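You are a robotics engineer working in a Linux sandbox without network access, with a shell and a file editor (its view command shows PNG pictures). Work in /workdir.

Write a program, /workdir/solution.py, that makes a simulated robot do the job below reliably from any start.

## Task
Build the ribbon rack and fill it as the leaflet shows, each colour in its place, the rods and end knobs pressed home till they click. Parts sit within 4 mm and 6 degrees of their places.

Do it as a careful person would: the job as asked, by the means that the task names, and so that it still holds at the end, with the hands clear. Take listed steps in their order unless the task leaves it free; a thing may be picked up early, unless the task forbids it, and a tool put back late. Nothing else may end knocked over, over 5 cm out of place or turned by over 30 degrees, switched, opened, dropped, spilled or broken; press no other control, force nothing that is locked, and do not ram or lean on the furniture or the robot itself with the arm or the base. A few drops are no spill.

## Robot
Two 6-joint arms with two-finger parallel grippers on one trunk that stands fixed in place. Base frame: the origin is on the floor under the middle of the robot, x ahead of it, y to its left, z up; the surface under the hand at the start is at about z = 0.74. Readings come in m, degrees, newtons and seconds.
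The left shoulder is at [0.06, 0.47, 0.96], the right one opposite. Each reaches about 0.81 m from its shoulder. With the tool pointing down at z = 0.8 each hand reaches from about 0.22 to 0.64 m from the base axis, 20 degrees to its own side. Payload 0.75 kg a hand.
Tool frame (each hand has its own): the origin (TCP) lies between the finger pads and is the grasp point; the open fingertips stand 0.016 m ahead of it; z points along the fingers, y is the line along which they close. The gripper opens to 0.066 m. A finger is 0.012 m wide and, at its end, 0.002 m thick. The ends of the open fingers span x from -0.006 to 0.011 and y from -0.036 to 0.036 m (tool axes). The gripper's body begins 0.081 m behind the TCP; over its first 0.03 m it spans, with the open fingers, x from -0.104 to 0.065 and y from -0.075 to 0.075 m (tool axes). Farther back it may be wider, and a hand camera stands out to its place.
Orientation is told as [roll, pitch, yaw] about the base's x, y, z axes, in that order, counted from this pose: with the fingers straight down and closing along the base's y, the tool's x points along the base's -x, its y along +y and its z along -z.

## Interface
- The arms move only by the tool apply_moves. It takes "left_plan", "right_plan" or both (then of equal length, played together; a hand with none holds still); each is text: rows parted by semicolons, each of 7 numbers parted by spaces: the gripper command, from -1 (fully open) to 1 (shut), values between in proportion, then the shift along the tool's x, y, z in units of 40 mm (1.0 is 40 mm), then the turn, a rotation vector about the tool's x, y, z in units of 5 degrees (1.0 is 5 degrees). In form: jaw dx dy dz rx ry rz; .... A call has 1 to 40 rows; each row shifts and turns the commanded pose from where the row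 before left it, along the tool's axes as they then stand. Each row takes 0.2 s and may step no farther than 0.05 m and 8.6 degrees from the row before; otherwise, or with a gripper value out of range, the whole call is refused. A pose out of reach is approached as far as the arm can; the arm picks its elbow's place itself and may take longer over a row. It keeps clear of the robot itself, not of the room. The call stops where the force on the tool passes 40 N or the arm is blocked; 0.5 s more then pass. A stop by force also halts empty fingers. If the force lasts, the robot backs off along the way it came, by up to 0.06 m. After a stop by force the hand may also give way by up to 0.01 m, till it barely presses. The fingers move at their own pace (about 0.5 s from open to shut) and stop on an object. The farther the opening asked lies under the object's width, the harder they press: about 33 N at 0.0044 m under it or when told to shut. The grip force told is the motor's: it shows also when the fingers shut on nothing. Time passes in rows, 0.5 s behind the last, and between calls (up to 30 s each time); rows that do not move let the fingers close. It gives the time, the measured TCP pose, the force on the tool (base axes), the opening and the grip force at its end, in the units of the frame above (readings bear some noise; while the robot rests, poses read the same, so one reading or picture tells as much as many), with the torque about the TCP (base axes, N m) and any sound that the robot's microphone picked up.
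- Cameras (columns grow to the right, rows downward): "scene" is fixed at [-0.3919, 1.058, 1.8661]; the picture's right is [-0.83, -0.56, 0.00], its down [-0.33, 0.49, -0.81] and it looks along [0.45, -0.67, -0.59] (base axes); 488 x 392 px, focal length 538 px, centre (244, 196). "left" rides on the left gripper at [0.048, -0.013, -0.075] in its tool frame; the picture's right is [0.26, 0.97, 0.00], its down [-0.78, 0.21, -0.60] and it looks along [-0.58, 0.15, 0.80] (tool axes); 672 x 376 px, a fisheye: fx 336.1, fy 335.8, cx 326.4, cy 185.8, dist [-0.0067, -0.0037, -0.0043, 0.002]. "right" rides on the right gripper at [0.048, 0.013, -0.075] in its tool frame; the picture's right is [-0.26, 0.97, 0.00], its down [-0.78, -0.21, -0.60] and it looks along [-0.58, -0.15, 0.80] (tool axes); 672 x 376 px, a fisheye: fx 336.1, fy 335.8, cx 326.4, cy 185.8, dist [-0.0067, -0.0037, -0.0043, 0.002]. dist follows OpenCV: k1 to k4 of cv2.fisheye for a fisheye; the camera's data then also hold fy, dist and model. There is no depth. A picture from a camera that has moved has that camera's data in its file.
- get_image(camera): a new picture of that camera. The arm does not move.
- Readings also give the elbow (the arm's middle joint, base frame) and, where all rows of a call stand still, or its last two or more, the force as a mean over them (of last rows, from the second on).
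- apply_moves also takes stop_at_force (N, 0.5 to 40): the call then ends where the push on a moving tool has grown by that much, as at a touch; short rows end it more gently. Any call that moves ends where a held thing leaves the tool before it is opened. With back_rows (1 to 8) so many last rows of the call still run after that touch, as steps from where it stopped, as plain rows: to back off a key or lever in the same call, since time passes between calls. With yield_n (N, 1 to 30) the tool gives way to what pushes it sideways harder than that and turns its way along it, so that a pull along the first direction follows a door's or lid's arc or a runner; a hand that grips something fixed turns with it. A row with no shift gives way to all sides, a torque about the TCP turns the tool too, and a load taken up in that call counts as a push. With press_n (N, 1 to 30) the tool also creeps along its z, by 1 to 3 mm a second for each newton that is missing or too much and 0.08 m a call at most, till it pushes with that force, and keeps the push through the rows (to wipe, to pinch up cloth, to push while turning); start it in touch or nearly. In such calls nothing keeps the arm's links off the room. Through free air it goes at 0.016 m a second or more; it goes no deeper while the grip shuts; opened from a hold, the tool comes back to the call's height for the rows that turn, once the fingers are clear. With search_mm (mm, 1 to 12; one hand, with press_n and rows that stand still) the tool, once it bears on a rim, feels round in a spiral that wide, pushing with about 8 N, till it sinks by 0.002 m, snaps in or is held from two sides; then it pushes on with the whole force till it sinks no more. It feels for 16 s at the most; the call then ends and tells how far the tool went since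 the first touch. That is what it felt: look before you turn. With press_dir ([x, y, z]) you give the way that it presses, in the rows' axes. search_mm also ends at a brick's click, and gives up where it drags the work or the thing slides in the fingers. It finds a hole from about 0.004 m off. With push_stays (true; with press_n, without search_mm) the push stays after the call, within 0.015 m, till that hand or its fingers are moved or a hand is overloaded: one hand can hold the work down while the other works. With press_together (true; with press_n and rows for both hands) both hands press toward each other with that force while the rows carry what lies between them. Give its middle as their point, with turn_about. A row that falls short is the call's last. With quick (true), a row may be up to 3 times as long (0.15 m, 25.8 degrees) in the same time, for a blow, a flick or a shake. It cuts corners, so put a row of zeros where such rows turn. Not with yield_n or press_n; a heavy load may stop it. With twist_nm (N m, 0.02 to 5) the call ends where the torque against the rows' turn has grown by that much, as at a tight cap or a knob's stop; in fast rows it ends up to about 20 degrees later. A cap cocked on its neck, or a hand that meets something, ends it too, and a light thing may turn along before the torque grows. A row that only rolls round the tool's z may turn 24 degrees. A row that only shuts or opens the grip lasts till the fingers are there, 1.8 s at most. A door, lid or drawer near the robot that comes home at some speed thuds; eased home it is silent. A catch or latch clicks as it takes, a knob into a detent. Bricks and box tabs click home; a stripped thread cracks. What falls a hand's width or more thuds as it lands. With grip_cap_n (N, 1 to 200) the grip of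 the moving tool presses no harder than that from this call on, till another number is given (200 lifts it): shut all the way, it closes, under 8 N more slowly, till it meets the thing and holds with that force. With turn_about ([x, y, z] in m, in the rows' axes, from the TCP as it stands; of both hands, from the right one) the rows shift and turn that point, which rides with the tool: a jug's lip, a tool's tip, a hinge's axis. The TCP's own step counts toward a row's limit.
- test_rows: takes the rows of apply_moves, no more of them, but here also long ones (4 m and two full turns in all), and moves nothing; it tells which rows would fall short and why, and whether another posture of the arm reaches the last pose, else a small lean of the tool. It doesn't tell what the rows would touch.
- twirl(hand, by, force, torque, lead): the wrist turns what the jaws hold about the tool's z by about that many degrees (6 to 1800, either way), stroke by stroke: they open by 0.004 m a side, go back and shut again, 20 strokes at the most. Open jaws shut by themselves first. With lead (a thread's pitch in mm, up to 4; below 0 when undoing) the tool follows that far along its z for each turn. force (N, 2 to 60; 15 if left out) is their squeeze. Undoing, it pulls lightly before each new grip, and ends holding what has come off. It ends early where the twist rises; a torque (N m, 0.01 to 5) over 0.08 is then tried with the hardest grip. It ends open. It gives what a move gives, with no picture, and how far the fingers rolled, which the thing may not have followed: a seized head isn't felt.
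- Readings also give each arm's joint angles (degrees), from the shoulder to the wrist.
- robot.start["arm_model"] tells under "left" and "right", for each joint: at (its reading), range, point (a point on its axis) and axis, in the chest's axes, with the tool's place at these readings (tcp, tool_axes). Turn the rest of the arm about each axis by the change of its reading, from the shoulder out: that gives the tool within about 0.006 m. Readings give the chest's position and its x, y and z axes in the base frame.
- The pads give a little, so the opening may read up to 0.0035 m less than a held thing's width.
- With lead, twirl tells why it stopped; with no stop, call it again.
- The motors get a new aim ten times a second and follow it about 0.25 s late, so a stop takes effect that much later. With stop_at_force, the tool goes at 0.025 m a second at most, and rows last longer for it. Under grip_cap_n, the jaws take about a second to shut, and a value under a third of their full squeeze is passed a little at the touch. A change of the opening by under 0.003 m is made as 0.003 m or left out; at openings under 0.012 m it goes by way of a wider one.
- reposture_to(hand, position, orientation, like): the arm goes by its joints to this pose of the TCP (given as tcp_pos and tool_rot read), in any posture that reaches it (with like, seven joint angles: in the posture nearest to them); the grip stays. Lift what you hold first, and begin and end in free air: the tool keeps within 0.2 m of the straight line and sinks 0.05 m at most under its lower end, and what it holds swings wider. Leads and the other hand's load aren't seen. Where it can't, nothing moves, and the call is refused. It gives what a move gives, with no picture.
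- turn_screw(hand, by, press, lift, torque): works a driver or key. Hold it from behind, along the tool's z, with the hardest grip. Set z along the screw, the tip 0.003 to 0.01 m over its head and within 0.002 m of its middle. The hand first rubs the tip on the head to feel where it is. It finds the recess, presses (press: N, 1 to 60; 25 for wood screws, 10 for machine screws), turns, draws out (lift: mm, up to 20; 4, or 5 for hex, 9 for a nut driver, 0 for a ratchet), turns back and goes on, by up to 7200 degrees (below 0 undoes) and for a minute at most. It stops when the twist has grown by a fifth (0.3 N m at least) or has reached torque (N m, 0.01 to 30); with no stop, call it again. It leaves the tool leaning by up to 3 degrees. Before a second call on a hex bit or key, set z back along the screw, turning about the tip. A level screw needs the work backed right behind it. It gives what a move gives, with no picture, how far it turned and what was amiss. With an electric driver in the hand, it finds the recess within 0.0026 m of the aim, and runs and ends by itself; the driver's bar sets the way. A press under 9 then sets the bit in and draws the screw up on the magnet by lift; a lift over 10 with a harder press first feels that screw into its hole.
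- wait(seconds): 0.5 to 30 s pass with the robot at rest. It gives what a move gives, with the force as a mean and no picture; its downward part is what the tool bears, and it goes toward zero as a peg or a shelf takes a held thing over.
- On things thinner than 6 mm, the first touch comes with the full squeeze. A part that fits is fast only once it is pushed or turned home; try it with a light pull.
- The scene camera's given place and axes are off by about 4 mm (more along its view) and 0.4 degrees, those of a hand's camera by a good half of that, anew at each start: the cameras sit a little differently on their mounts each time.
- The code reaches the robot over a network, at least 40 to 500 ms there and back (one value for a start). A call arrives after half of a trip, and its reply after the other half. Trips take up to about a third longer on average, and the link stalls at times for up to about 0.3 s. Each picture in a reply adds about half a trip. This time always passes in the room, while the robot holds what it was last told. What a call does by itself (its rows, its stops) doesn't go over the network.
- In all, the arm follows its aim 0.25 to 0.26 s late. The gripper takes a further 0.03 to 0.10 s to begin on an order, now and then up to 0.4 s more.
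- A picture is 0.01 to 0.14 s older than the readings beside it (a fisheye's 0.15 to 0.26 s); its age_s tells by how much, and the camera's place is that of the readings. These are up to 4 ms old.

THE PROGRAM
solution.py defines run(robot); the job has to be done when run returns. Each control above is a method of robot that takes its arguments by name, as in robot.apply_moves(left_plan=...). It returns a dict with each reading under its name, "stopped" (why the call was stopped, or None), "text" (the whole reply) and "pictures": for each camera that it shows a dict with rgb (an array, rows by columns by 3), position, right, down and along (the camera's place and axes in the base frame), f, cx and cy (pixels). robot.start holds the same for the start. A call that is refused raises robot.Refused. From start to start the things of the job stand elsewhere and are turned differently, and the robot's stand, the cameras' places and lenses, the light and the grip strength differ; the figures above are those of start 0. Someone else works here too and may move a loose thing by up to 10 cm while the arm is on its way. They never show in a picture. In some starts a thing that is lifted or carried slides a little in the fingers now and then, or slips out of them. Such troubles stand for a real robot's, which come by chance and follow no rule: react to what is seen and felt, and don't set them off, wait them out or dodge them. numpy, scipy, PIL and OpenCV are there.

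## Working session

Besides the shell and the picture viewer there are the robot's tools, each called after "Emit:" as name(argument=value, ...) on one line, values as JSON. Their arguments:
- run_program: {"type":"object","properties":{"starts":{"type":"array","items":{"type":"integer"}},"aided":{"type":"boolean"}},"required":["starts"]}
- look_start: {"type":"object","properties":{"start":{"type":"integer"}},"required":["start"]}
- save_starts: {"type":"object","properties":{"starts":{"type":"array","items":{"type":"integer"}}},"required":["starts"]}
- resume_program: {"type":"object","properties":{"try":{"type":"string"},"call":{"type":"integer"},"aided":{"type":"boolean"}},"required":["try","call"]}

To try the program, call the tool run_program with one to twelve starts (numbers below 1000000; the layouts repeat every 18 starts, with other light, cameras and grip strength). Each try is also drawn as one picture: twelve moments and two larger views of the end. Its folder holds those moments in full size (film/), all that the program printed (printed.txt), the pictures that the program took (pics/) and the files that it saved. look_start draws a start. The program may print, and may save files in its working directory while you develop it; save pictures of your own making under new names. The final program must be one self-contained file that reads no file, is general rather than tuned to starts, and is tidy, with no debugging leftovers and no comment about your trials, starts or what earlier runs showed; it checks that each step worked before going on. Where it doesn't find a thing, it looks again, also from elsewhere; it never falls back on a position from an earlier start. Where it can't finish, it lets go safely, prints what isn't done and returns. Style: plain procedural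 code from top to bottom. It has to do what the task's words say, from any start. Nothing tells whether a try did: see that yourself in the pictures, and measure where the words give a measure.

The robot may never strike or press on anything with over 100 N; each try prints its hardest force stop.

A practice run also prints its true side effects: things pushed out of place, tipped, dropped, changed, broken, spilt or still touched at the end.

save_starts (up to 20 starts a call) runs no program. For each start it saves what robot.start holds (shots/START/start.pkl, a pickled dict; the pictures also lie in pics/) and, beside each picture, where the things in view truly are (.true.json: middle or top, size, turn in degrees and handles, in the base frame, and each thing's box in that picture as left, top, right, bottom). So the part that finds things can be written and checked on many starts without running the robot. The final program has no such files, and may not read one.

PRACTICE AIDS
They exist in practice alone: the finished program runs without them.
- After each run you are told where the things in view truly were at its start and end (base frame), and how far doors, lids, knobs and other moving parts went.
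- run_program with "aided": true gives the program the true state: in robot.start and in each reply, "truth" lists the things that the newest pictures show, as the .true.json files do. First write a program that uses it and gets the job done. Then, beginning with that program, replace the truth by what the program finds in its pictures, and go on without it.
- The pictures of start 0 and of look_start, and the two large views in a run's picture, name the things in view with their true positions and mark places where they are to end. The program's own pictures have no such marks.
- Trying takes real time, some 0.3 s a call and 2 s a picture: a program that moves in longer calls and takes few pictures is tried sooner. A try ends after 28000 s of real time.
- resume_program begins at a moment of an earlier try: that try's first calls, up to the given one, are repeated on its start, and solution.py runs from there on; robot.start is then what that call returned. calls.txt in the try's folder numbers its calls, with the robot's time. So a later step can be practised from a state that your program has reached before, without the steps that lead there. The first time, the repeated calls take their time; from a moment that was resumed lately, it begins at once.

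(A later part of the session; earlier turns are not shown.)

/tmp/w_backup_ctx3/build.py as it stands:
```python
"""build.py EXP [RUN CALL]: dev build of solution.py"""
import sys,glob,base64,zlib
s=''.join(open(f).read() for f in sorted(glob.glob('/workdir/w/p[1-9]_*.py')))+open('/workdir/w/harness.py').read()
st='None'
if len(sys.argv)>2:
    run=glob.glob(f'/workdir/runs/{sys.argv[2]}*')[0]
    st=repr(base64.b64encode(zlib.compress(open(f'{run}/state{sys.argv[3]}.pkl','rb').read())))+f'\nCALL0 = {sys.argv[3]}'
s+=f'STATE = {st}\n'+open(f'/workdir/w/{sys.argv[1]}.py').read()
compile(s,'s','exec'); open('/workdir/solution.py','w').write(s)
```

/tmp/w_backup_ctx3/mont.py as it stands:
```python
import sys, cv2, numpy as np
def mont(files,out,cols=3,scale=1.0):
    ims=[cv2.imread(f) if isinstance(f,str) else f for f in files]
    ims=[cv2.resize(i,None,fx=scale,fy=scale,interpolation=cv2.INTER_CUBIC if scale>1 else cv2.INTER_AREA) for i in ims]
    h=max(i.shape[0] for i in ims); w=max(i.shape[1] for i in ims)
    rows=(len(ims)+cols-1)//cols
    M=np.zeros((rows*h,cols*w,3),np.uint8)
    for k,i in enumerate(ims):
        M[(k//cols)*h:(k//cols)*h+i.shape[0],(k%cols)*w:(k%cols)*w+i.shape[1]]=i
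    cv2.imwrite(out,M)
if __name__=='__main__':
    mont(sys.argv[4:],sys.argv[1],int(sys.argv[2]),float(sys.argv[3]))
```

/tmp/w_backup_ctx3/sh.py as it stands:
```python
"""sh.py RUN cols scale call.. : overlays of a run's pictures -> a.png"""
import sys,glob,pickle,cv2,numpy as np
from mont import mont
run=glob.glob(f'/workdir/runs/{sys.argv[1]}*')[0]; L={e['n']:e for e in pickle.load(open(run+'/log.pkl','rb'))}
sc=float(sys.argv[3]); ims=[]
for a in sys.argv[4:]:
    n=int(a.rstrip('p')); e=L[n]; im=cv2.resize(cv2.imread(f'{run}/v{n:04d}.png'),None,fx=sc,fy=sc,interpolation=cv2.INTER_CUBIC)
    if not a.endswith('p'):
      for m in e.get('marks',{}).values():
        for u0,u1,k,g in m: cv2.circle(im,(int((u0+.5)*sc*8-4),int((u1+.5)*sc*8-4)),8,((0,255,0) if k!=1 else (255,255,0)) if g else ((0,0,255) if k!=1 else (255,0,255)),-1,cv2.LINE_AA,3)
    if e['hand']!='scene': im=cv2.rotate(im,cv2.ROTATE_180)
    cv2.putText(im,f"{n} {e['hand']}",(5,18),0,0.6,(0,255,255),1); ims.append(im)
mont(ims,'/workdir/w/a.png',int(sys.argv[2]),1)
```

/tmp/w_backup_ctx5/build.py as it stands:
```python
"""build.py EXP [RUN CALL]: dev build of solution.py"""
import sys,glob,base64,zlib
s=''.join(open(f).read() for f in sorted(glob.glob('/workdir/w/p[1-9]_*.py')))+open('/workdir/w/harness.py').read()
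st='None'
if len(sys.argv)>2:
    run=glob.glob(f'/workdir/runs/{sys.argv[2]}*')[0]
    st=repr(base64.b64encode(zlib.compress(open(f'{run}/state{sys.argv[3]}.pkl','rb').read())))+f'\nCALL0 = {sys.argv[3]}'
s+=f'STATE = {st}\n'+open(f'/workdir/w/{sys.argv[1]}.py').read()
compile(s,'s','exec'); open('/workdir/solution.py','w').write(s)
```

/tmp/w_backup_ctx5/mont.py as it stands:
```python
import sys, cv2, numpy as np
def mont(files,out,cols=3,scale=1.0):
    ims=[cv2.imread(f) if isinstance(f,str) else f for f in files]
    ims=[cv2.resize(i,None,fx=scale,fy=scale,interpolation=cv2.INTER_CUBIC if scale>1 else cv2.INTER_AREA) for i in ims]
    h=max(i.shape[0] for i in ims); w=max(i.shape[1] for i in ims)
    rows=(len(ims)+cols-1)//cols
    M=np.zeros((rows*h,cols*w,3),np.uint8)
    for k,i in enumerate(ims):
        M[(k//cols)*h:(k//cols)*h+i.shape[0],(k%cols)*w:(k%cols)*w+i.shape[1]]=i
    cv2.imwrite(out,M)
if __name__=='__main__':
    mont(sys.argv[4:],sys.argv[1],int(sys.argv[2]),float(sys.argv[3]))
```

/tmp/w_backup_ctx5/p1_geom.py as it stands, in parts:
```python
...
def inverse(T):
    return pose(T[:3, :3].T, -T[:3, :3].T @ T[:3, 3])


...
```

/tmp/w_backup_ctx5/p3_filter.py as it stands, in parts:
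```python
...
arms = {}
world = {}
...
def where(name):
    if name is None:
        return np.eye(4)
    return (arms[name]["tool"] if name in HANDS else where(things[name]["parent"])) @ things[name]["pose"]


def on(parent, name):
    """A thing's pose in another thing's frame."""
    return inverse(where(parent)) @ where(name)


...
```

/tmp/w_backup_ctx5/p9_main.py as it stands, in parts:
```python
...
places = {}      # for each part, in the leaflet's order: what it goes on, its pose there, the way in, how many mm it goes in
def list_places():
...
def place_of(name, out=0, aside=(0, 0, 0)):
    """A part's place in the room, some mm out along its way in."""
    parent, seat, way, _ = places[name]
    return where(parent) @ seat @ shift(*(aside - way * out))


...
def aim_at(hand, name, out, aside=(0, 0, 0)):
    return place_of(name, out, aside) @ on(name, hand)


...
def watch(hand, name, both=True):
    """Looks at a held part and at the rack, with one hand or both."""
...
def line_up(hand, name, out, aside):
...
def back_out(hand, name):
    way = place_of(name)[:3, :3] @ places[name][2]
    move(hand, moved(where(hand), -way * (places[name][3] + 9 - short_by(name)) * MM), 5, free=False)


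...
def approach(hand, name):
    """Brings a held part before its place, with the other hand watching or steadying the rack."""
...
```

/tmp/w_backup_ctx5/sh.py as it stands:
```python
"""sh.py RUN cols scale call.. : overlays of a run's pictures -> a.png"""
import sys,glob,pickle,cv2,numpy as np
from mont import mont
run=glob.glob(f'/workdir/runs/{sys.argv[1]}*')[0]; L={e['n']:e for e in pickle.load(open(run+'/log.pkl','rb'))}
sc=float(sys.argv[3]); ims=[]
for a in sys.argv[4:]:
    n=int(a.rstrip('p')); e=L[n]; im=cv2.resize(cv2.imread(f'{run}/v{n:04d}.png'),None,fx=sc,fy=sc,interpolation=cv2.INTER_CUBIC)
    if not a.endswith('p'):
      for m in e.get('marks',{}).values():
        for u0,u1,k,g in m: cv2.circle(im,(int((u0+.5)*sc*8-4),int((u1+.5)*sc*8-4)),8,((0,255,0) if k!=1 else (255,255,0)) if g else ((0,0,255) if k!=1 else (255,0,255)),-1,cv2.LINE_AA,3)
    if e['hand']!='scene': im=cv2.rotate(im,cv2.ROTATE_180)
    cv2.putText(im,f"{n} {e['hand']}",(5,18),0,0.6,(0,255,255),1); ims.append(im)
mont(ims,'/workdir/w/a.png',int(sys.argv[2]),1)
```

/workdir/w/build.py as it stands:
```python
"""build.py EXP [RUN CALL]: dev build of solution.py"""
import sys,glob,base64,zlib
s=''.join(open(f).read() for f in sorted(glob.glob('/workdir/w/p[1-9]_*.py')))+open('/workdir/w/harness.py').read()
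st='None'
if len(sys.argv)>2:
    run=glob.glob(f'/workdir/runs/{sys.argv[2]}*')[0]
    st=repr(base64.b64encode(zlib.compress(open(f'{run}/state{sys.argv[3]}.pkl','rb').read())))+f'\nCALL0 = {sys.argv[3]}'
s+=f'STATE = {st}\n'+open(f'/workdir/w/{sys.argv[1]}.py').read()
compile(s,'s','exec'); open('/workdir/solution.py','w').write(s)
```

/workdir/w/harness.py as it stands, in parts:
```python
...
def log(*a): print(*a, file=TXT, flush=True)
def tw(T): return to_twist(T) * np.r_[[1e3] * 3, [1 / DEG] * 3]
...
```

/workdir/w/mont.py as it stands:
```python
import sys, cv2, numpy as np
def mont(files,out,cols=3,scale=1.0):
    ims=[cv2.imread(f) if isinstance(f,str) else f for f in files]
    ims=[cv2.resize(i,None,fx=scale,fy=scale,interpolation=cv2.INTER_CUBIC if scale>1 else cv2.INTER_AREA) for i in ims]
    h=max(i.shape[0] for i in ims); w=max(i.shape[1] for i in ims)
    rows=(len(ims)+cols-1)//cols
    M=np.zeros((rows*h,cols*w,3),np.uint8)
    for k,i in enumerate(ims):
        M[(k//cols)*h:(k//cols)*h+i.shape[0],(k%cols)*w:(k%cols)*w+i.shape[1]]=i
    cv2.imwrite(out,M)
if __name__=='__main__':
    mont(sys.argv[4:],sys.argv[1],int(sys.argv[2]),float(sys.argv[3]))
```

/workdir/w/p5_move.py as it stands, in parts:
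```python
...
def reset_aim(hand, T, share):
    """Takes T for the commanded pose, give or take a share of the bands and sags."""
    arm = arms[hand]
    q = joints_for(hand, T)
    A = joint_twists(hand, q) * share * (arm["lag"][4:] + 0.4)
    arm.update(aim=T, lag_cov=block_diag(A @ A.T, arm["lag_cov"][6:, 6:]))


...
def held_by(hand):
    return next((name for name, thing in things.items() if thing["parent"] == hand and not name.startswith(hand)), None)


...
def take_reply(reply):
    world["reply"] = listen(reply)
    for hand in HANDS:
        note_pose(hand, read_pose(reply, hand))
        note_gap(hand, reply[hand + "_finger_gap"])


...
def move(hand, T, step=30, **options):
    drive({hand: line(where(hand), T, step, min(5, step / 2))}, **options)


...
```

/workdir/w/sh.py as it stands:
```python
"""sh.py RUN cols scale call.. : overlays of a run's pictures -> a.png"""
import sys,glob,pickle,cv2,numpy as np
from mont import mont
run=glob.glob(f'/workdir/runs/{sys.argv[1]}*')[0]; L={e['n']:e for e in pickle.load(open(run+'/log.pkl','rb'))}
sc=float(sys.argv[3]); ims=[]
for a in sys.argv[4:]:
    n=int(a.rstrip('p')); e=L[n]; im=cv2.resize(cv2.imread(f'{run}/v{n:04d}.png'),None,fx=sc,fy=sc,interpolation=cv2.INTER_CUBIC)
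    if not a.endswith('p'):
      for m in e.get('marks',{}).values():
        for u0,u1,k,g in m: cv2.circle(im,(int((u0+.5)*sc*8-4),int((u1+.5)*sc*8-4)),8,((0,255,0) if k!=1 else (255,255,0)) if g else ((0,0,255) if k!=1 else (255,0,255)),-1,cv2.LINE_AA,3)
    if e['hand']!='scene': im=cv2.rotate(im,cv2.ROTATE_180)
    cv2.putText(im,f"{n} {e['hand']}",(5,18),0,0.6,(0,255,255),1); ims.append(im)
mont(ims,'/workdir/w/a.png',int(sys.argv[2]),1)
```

```bash
cd /workdir; for s in 0 2 5 12; do echo "== $s"; grep -E "^== (held (rod|knob)|based|done spool)" runs/023_start$s/log.txt | tr '\n' ' '; echo; done; sed -n '/== held rod 3/,/entered rod 3/p' runs/023_start0/log.txt | cut -c1-170; grep -B3 -A12 "held rod 1" runs/023_start12/log.txt | cut -c1-170 | tail -12
```

```text
== 0
== based call 54 == held rod 1 call 109 == held rod 2 call 145 == held rod 3 call 181 == done spool 6 call 256 == done spool 11 call 273 == done spool 2 call 295 == done spool 9 call 312 == done spool 8 call 329 == done spool 3 call 351 == done spool 5 call 368 == done spool 4 call 385 == done spool 10 call 402 == done spool 7 call 424 == done spool 1 call 441 == done spool 12 call 458 == held knob 1 call 475 == held knob 1 call 517 == held knob 1 call 585 
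== 2
== based call 82 == held rod 1 call 121 == held rod 2 call 163 == held rod 3 call 199 == held rod 3 call 248 == held rod 3 call 303 == held rod 3 call 333 == held rod 3 call 360 == held rod 3 call 387 
== 5
== based call 72 == held rod 1 call 111 == held rod 2 call 170 == held rod 2 call 197 == held rod 3 call 236 == done spool 6 call 276 == done spool 11 call 298 == done spool 2 call 315 == done spool 9 call 337 == done spool 8 call 354 == done spool 3 call 376 == done spool 5 call 393 == done spool 4 call 410 == done spool 10 call 427 == done spool 7 call 449 == done spool 1 call 466 == done spool 12 call 483 == held knob 1 call 500 == held knob 2 call 545 == held knob 3 call 598 
== 12
== based call 68 == held rod 1 call 107 == held rod 2 call 157 == held rod 3 call 191 == done spool 6 call 261 == done spool 11 call 283 == done spool 2 call 300 == done spool 9 call 322 == done spool 8 call 339 == done spool 3 call 361 == done spool 5 call 378 == done spool 4 call 395 == done spool 10 call 417 == done spool 7 call 439 == done spool 1 call 456 == done spool 12 call 473 == held knob 1 call 490 == held knob 2 call 537 == held knob 3 call 614 
== held rod 3 call 181
   brace [ 68.  23. 117.  74.  96. -47.]
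  #182 l t266 n11 at [543.  13. 886.] err [ 2.  -2.1 -0.5  0.1 -0.1  0.3] F [1.1, 0.2, 2.8] gap 0.0 g 23.1
  #183 l see up:83/0.99 rod3:11/0.82
  #184 l t268 n3 at [537.  -9. 885.] err [-0.2 -1.6 -1.3  0.   0.2  0.2] F [-7.4, 5.3, 1.4] gap 0.0 g 23.6
  #185 l see up:79/1.00
  #186 l t269 n1 at [537. -13. 886.] err [ 0.6 -0.5  0.2  0.   0.1 -0.2] F [1.9, -0.9, -1.9] gap 0.0 g 23.1
  #187 r t272 n12 at [ 522. -130.  888.] err [-0.5 -0.4  2.1 -0.1  0.   0.2] F [1.5, 0.3, 2.4] gap 10.5 g 33.4
  #188 r see base:60/1.00 up:67/0.84 rod1:59/0.77 rod2:63/0.95 rod3:48/0.91
  #189 r t274 n3 at [ 525. -103.  886.] err [-0.5 -0.3 -0.6 -0.2  0.1  0.1] F [-5.5, -5.1, -0.3] gap 10.5 g 33.3
  #190 l see up:76/1.00
  #191 r see base:49/1.00 up:80/0.91 rod1:41/0.91 rod2:71/0.95 rod3:45/0.89
  #192 r t277 n6 at [533. -95. 881.] err [ 4.4 -8.7 -5.8 -0.8  0.3 -0.1] F [-11.5, -12.8, 1.2] gap 10.5 g 33.3
   entered rod 3 0.0 [  5.6 -11.4  -6.5  -0.9   0.2  -0.1]
   brace [-72.  23.  50.  94.  94. -49.]
  #108 l t185 n13 at [340. 106. 820.] err [-1.   0.5  1.4  0.2 -0.5 -0.1] F [-1.8, 1.6, 2.8] gap 0.0 g 25.9
  #109 l see base:93/0.99 up:85/1.00
  #110 l t187 n3 at [337.  83. 820.] err [-0.7  0.9  0.7  0.1 -0.2  0.2] F [-3.7, 3.2, 2.8] gap 0.0 g 26.3
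  #111 l see base:81/0.98 up:94/0.99
  #112 l t189 n1 at [336.  77. 818.] err [-0.9  0.8 -0.4  0.3 -0.  -0.2] F [-3.3, 3.3, 2.3] gap 0.0 g 25.6
  #113 r t192 n9 at [313. -78. 815.] err [ 0.  -2.  -1.6 -0.2  0.3 -0. ] F [1.0, -1.1, 2.3] gap 10.5 g 32.9
  #114 r see f1:71/0.85 base:72/0.90 up:20/0.85 rod1:46/0.87
  #115 r t194 n3 at [317. -50. 814.] err [ 0.  -0.6 -1.2  0.1  0.3  0.1] F [-3.3, -3.4, 1.3] gap 10.5 g 33.0
  #116 l see base:96/0.98 up:98/0.99
  #117 r see f-1:63/0.62 f1:71/0.83 base:49/0.96 up:14/1.00 rod1:48/0.83
  #118 r t197 n6 at [319. -42. 808.] err [ 0.  -8.3 -6.6 -0.8  0.1  0.5] F [-5.7, -15.7, 2.6] gap 10.7 g 33.1
```

```bash
cd /workdir/w; cat > x13.py <<'EOF'
def main():
    list_places()
    name = held_by("right"); hand = "right"
    parent, seat, way, depth = places[name]
    approach(hand, name)
    for k, (u, v, n) in enumerate([(2.5, 0, 3), (0, -2.5, 3), (-2, 2, 3), (0, 0, 22)]):
        world["snapped"] = False
        aside = u * X + v * np.cross(X, way)
        line_up(hand, name, depth + 5, aside)
        move(hand, aim_at(hand, name, depth + 1.5, aside), 3)
        log("before", tw(inverse(place_of(name)) @ where(name)).round(1), "hold", tw(on(hand, name)).round(1))
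        d = where(hand)[:3, :3].T @ place_of(name)[:3, :3] @ way
        t0 = world["reply"]["clock"]
        r = world["robot"].apply_moves(right_plan="1 0 0 0 0 0 0; 1 0 0 0 0 0 0; 1 0 0 0 0 0 0", press_n=n, search_mm=4, press_dir=[float(x) for x in d])
        take_reply(r); reset_aim(hand, arms[hand]["read"], 1)
        log("dt", r["clock"] - t0, [l for l in r["text"].split("\n") if not l.startswith(("left", "chest", "right_", "clock", "right joints"))], r["right_wrist_force"])
        log("after", tw(inverse(place_of(name)) @ where(name)).round(1))
        watch(hand, name, True)
        log("seen", tw(inverse(place_of(name)) @ where(name)).round(1), "hold", tw(on(hand, name)).round(1), "base", tw(where("base")).round(1))
        if world["snapped"]: break
        back_out(hand, name)
EOF
python3 build.py x13 023_start0 181
```

```text
(no output)
```

Emit:
resume_program(try="023_start0", call=181)

```text
start 0: the program ran to its end; ended at 298 s after 18 calls; force stops 0; side effects: spool rack upright is still touched; spool rack rod short is still touched; picture: runs/025_start0/film.png
truly, at the start (base frame, m): rack base middle [0.453, -0.111, 0.754], turned -103.0 degrees; rack upright middle [0.458, 0.303, 0.828], turned -3.0 degrees; ribbon spool middle [0.446, -0.364, 0.774], turned -3.0 degrees; ribbon spool middle [0.541, -0.425, 0.774], turned -3.0 degrees; ribbon spool middle [0.348, -0.359, 0.774], turned -3.0 degrees; ribbon spool middle [0.546, -0.313, 0.774], turned -3.0 degrees; ribbon spool middle [0.44, -0.476, 0.774], turned -3.0 degrees; ribbon spool middle [0.345, -0.415, 0.774], turned -3.0 degrees; ribbon spool middle [0.544, -0.369, 0.774], turned -3.0 degrees; ribbon spool middle [0.342, -0.471, 0.774], turned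 -3.0 degrees; ribbon spool middle [0.449, -0.308, 0.774], turned -3.0 degrees; ribbon spool middle [0.538, -0.481, 0.774], turned -3.0 degrees; ribbon spool middle [0.351, -0.303, 0.774], turned -3.0 degrees; ribbon spool middle [0.443, -0.42, 0.774], turned -3.0 degrees; guide bar middle [0.335, 0.163, 0.766], turned -132.0 degrees; long rod middle [0.572, 0.183, 0.762], turned -3.0 degrees
truly, at the end (base frame, m): rack base middle [0.441, -0.096, 0.754], turned -98.0 degrees; rack upright middle [0.467, -0.024, 0.828], turned -8.0 degrees; ribbon spool middle [0.446, -0.364, 0.774], turned -3.0 degrees; ribbon spool middle [0.541, -0.425, 0.774], turned -3.0 degrees; ribbon spool middle [0.348, -0.359, 0.774], turned -3.0 degrees; ribbon spool middle [0.546, -0.313, 0.774], turned -3.0 degrees; ribbon spool middle [0.44, -0.476, 0.774], turned -3.0 degrees; ribbon spool middle [0.345, -0.415, 0.774], turned -3.0 degrees; ribbon spool middle [0.544, -0.369, 0.774], turned -3.0 degrees; ribbon spool middle [0.342, -0.471, 0.774], turned -3.0 degrees; ribbon spool middle [0.449, -0.308, 0.774], turned -3.0 degrees; ribbon spool middle [0.538, -0.481, 0.774], turned -3.0 degrees; ribbon spool middle [0.351, -0.303, 0.774], turned -3.0 degrees; ribbon spool middle [0.443, -0.42, 0.774], turned -3.0 degrees; guide bar middle [0.334, 0.163, 0.766], turned -132.0 degrees; long rod middle [0.387, -0.071, 0.81], turned -8.0 degrees
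lution.py", line 2219, in main
    line_up(hand, name, depth + 5, aside)
    ~~~~~~~^^^^^^^^^^^^^^^^^^^^^^^^^^^^^^
  File "solution.py", line 1965, in line_up
    watch(hand, name, name not in SPOOLS)
    ~~~~~^^^^^^^^^^^^^^^^^^^^^^^^^^^^^^^^
  File "solution.py", line 1958, in watch
    if agreement(check_hold(hand, name, ["base"])["marks"], "base")[1] < 0.65:
                 ~~~~~~~~~~^^^^^^^^^^^^^^^^^^^^^^
  File "solution.py", line 1865, in check_hold
    raise Trouble(f"the {name} does not lie in the fingers as it did")
<run_path>.Trouble: the rod 3 does not lie in the fingers as it did

calls 199 real 49
```

```bash
cd /workdir; cut -c1-400 runs/025_start0/log.txt | head -40; cd w; python3 sh.py 025_start0 2 1.1 191 195 199 194
```

```text
   brace [ 68.  23. 117.  74.  96. -47.]
  #182 l t266 n11 at [543.  13. 886.] err [ 1.8 -2.  -0.7  0.   0.1 -0.1] F [1.2, -0.2, 1.8] gap 0.0 g 23.8
  #183 l see up:82/1.00 rod3:12/0.92
  #184 l t268 n3 at [538.  -9. 886.] err [ 0.  -1.4 -0.6  0.2 -0.1 -0.1] F [-6.9, 5.3, 1.0] gap 0.0 g 22.9
  #185 l see up:79/1.00
  #186 l t269 n1 at [538. -14. 886.] err [ 0.4 -0.7  0.   0.3 -0.1 -0. ] F [-8.2, 4.8, 1.6] gap 0.0 g 23.4
  #187 r t273 n13 at [ 522. -131.  889.] err [ 0.1 -1.1  2.8 -0.1 -0.1  0.1] F [2.3, 1.0, 2.3] gap 10.5 g 32.7
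  #188 r see base:59/1.00 up:65/0.88 rod1:57/0.78 rod2:62/0.94 rod3:48/0.89
  #189 r t275 n4 at [ 528. -103.  886.] err [-0.3 -0.9 -0.7 -0.1  0.1 -0.1] F [-6.8, -4.3, 0.6] gap 10.5 g 33.0
  #190 l see up:77/1.00
  #191 r see base:35/1.00 up:82/0.98 rod1:37/0.95 rod2:71/0.96 rod3:45/0.93
  #192 r t276 n2 at [530. -99. 885.] err [ 0.8 -1.6 -1.5 -0.   0.2 -0.1] F [-7.4, -5.9, 0.4] gap 10.5 g 33.1
before [  3.5 -14.4  -1.5  -0.    0.2  -0.1] hold [-27.7  -0.6  27.  107.6 -99.6 -24.2]
dt 17.400000000000034 ['the right tool went since the first touch: [-0.0024, 0.0076, -0.0043]'] [-0.8, -10.7, -0.1]
after [ 1.4 -6.7 -7.4 -2.1  1.  -1.6]
  #194 l see up:73/1.00
  #195 r see f1:71/0.83 base:24/0.96 up:84/0.93 rod1:35/0.93 rod2:69/0.97 rod3:49/0.82
seen [  1.1 -15.   -7.7   0.1   0.4  -2.8] hold [ -25.2   -1.2   25.3  109.  -100.   -24.2] base [440.4 -98.  768.    0.    0.   -8.3]
  #196 r t296 n2 at [525. -82. 908.] err [-3.  14.5 27.   1.9 -2.   1. ] F [9.3, 2.8, 0.9] gap 10.5 g 33.3
  #197 r t297 n3 at [524. -77. 916.] err [-4.3 16.1 29.5  2.1 -2.3  1.2] F [-6.4, -6.3, -0.2] gap 10.5 g 33.4
  #198 l see up:72/1.00
  #199 r see f-1:67/0.78 bar:34/0.94 up:62/0.99 rod1:15/0.93 rod2:40/0.72 rod3:42/0.22
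Traceback (most recent call last):
  File "solution.py", line 2204, in run
    main()
    ~~~~^^
  File "solution.py", line 2219, in main
    line_up(hand, name, depth + 5, aside)
    ~~~~~~~^^^^^^^^^^^^^^^^^^^^^^^^^^^^^^
  File "solution.py", line 1965, in line_up
    watch(hand, name, name not in SPOOLS)
    ~~~~~^^^^^^^^^^^^^^^^^^^^^^^^^^^^^^^^
  File "solution.py", line 1958, in watch
    if agreement(check_hold(hand, name, ["base"])["marks"], "base")[1] < 0.65:
                 ~~~~~~~~~~^^^^^^^^^^^^^^^^^^^^^^
  File "solution.py", line 1865, in check_hold
    raise Trouble(f"the {name} does not lie in the fingers as it did")
<run_path>.Trouble: the rod 3 does not lie in the fingers as it did

== end call 199
```

View /workdir/w/a.png

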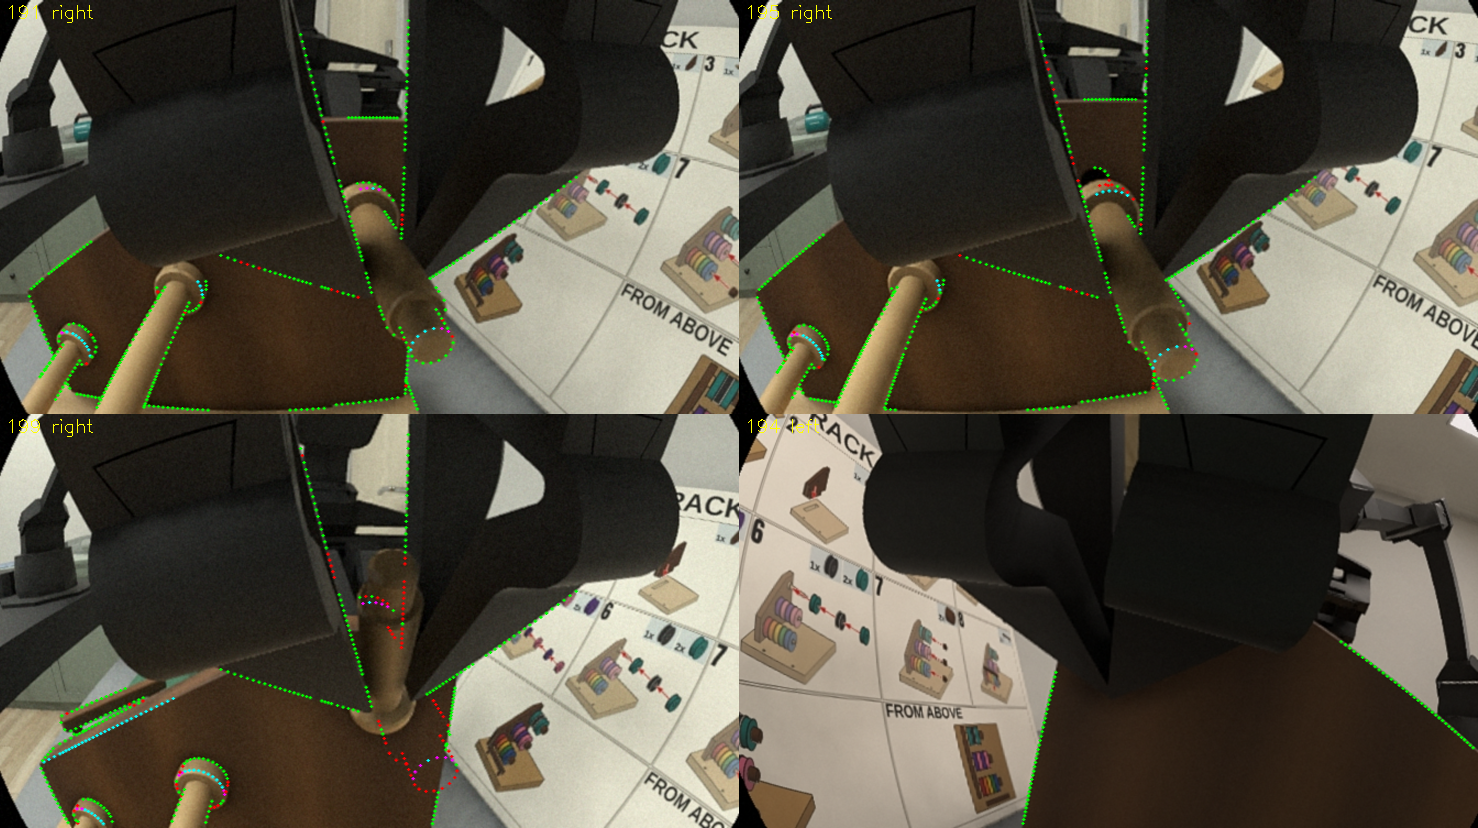

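```bash
cd /workdir; sed -n '/== held rod 2/,/placed rod 2/p' runs/023_start5/log.txt | cut -c1-150 | grep -vE " see " | sed -n '6,75p'
```

```text
  #176 r t278 n7 at [385. -68. 852.] err [-0.3  0.2  0.6  0.1  0.   0. ] F [-5.1, -4.1, 0.9] gap 10.5 g 31.0
  #178 r t280 n3 at [391. -41. 850.] err [-0.2  0.1 -0.5  0.3 -0.2 -0.1] F [-5.7, -4.6, 0.6] gap 10.5 g 31.2
  #181 r t283 n6 at [394. -26. 850.] err [ 0.7 -0.9 -1.  -0.1 -0.   0.1] F [-5.4, -5.3, 1.3] gap 10.5 g 31.3
   entered rod 2 5.6 [ 0.6 -5.8 -0.4  0.4  0.   0.3]
  #183 l t285 n1 at [409.  68. 850.] err [-1.   0.8 -0.6  0.1  0.  -0.1] F [6.9, 3.2, -3.6] gap 0.0 g 21.6
  #183 r t285 n1 at [396. -22. 851.] err [ 1.5 -2.   0.  -0.3  0.3  0.5] F [-10.7, -18.2, 3.9] gap 10.5 g 31.0
   push 6 short 1.7
  #184 l t286 n1 at [410.  67. 851.] err [-0.1  0.5  0.1  0.1  0.1  0.1] F [-1.6, 13.9, 2.1] gap 0.0 g 21.6
  #184 r t286 n1 at [396. -22. 850.] err [ 1.3 -1.5 -0.3 -0.2 -0.2  0.4] F [2.7, -10.3, 0.6] gap 10.5 g 30.5
   push 10 short 1.2
  #185 l t288 n1 at [410.  67. 852.] err [-0.1  0.4  0.6 -0.2 -0.3 -0.2] F [-0.3, 16.3, 2.2] gap 0.0 g 22.0
  #185 r t288 n1 at [396. -21. 851.] err [ 1.3 -1.1 -0.  -0.2 -0.   0.2] F [-1.8, -15.3, -0.7] gap 10.5 g 31.2
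   push 14 short 0.9
  #186 l t289 n1 at [410.  67. 852.] err [ 0.  -0.5  0.5  0.  -0.1  0.1] F [-0.4, 19.2, 0.4] gap 0.0 g 21.7
  #186 r t289 n1 at [395. -20. 851.] err [ 0.6  0.8  0.7 -0.1 -0.1 -0.1] F [-1.9, -15.8, -0.5] gap 10.5 g 31.1
   push 18 short -0.9
  #187 l t290 n1 at [410.  64. 854.] err [ 0.3 -2.5  3.  -0.3  0.1 -0.3] F [-0.9, 20.1, 2.2] gap 0.0 g 22.0
  #187 r t290 n1 at [395. -19. 853.] err [ 0.8  1.6  1.9  0.1 -0.2 -0. ] F [-3.1, -16.6, 1.1] gap 10.5 g 31.0
   push 22 short -1.8
  #188 l t292 n1 at [409.  64. 854.] err [-0.6 -3.1  2.6 -0.4 -0.2 -0.4] F [8.7, 19.8, -0.5] gap 0.0 g 21.1
  #188 r t292 n1 at [395. -18. 853.] err [ 0.5  2.8  2.7  0.4 -0.1 -0.1] F [-8.3, -21.4, 0.4] gap 10.5 g 31.5
   push 26 short -2.9
  #189 l t293 n1 at [409.  64. 854.] err [-1.  -3.5  2.6 -0.5  0.  -0.2] F [5.8, 22.7, -1.2] gap 0.0 g 22.0
  #189 r t293 n1 at [395. -15. 855.] err [ 0.7  5.   3.8  0.6 -0.3 -0.5] F [-3.5, -19.6, -0.2] gap 10.5 g 31.2
   push 30 short -5.1
  #190 l t294 n1 at [410.  69. 851.] err [ 0.   0.6  0.2  0.   0.1 -0.1] F [2.8, -1.9, -0.1] gap 0.0 g 21.7
  #190 r t294 n1 at [395. -15. 855.] err [ 0.3  0.2  0.4  0.1 -0.  -0. ] F [-1.7, -1.9, -0.6] gap 10.5 g 30.6
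  #191 r t296 n6 at [391. -40. 855.] err [ 0.9  0.7 -0.2  0.  -0.2 -0.2] F [6.2, 6.1, -0.8] gap 10.5 g 31.4
TROUBLE rod 2 the rod 2 has not clicked
  #192 l t301 n17 at [ 300.  360. 1029.] err [ 0.4  0.5 -0.8 -0.2  0.1 -0.1] F [5.3, -2.2, 1.4] gap 0.0 g 20.9
  #193 r t305 n10 at [ 300. -361. 1031.] err [-0.4 -1.5  0.9 -0.4  0.  -0.3] F [4.6, 1.1, 2.9] gap 10.5 g 31.2
  #194 l t307 n7 at [ 290.  108. 1012.] err [-0.3  0.5 -0.   0.   0.1  0.1] F [-4.0, 4.9, -1.8] gap 66.0 g 0.1
  #196 l t310 n3 at [338.  96. 971.] err [ 1.5 -1.5  0.6 -0.2 -0.   0.1] F [-4.0, 4.3, -1.1] gap 66.0 g 0.0
step right rod 2 merit 1 G [   2.  -56.    5. -107.  119.   56.] q [ 25. -24. 120.  -1.  74.   6.]
== held rod 2 call 197
   brace [ -0.  24.  82.  87.  87. -56.]
  #198 l t314 n14 at [416.  95. 852.] err [ 0.5 -0.2  0.7  0.1 -0.1  0.1] F [-4.5, 2.0, 2.8] gap 0.0 g 24.8
  #200 l t316 n3 at [411.  72. 851.] err [ 0.1  0.  -0.   0.1  0.2  0.1] F [-4.1, 3.3, 3.0] gap 0.0 g 24.2
  #202 l t318 n1 at [409.  66. 851.] err [-0.1  0.2 -0.1  0.1  0.2 -0.2] F [-5.0, 4.1, 2.5] gap 0.0 g 24.0
  #203 r t321 n10 at [385. -69. 850.] err [ 0.7 -1.2 -0.9 -0.3 -0.   0.1] F [-5.6, -3.2, 1.2] gap 10.5 g 31.3
  #205 r t325 n5 at [393. -29. 851.] err [-0.2  0.1  0.1  0.   0.2 -0.2] F [-5.9, -5.6, 0.9] gap 10.5 g 31.4
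  #208 r t328 n5 at [396. -16. 850.] err [ 0.2 -0.8 -0.7 -0.1  0.2  0.3] F [-5.8, -5.3, 0.1] gap 10.5 g 31.2
   entered rod 2 5.0 [ 0.6 -6.4 -0.   1.5  0.3 -0.1]
  #210 l t330 n1 at [409.  67. 851.] err [ 0.5 -0.3  0.6  0.1  0.1  0.1] F [3.0, 6.3, -1.0] gap 0.0 g 24.4
  #210 r t330 n1 at [397. -13. 852.] err [ 1.3 -3.   0.7 -0.3 -0.2  0.4] F [-11.0, -18.5, 2.9] gap 10.5 g 30.8
   push 6 short 2.8
  #211 l t331 n1 at [409.  67. 851.] err [ 0.1 -0.3  0.5 -0.   0.1 -0. ] F [3.5, 8.5, -0.8] gap 0.0 g 23.9
  #211 r t331 n1 at [397. -12. 852.] err [ 1.1 -2.7  0.2 -0.4  0.1  0.1] F [-9.5, -20.6, 2.9] gap 10.5 g 31.1
   push 10 short 2.5
  #212 l t332 n1 at [408.  67. 851.] err [-0.4 -0.2 -0.2  0.1  0.1 -0. ] F [3.2, 12.7, -0.5] gap 0.0 g 24.3
  #212 r t332 n1 at [397. -12. 851.] err [ 0.9 -2.3 -0.3 -0.4  0.1  0.1] F [-6.9, -21.2, 3.6] gap 10.5 g 31.1
   push 14 short 2.1
  #213 l t333 n1 at [408.  67. 851.] err [-0.4 -0.3 -0.   0.1  0.1 -0. ] F [3.2, 16.5, -0.8] gap 0.0 g 24.3
  #213 r t333 n1 at [397. -10. 852.] err [ 0.9 -0.2  0.  -0.2  0.1 -0.2] F [-6.1, -20.3, -0.3] gap 10.5 g 30.4
   push 18 short 0.1
  #214 l t335 n1 at [408.  65. 851.] err [-1.  -2.   0.5 -0.2 -0.  -0.1] F [3.8, 19.2, -0.1] gap 0.0 g 24.3
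  #214 r t335 n1 at [396.  -9. 853.] err [ 0.6  0.9  0.9 -0.   0.2 -0.3] F [-3.7, -19.1, -4.3] gap 10.5 g 30.8
   push 22 short -1.0
  #215   heard: snap
  #215 l t336 n1 at [406.  64. 852.] err [-2.8 -3.2  1.3 -0.2  0.1 -0.4] F [6.3, 20.1, -0.4] gap 0.0 g 24.4
  #215 r t336 n1 at [396.  -7. 854.] err [ 0.3  3.   2.1  0.2 -0.2 -0.4] F [-2.0, -19.6, -5.6] gap 10.5 g 30.9
   push 26 short -3.0
  #216 l t337 n1 at [409.  68. 851.] err [-0.5 -0.8  0.6 -0.2 -0.2 -0. ] F [2.5, -1.2, -0.4] gap 0.0 g 24.3
  #216 r t337 n1 at [396.  -6. 854.] err [-0.2  0.6  0.4  0.  -0.2  0.2] F [-0.7, 0.3, -3.3] gap 10.5 g 31.4
  #217 r t338 n0 at [396.  -6. 855.] err  F [-0.3, -0.4, -0.5] gap 22.4 g 0.1
  #218 r t340 n4 at [404. -36. 893.] err [ 0.6  1.2  0.5  0.2 -0.1 -0. ] F [6.8, 5.9, -2.6] gap 22.4 g 0.1
   placed rod 2 77/0.90 [ 0.2  0.   0.4 -0.3  0.   0.1] base [375.1 -28.5 768.    0.   -0.  -11.1]
```

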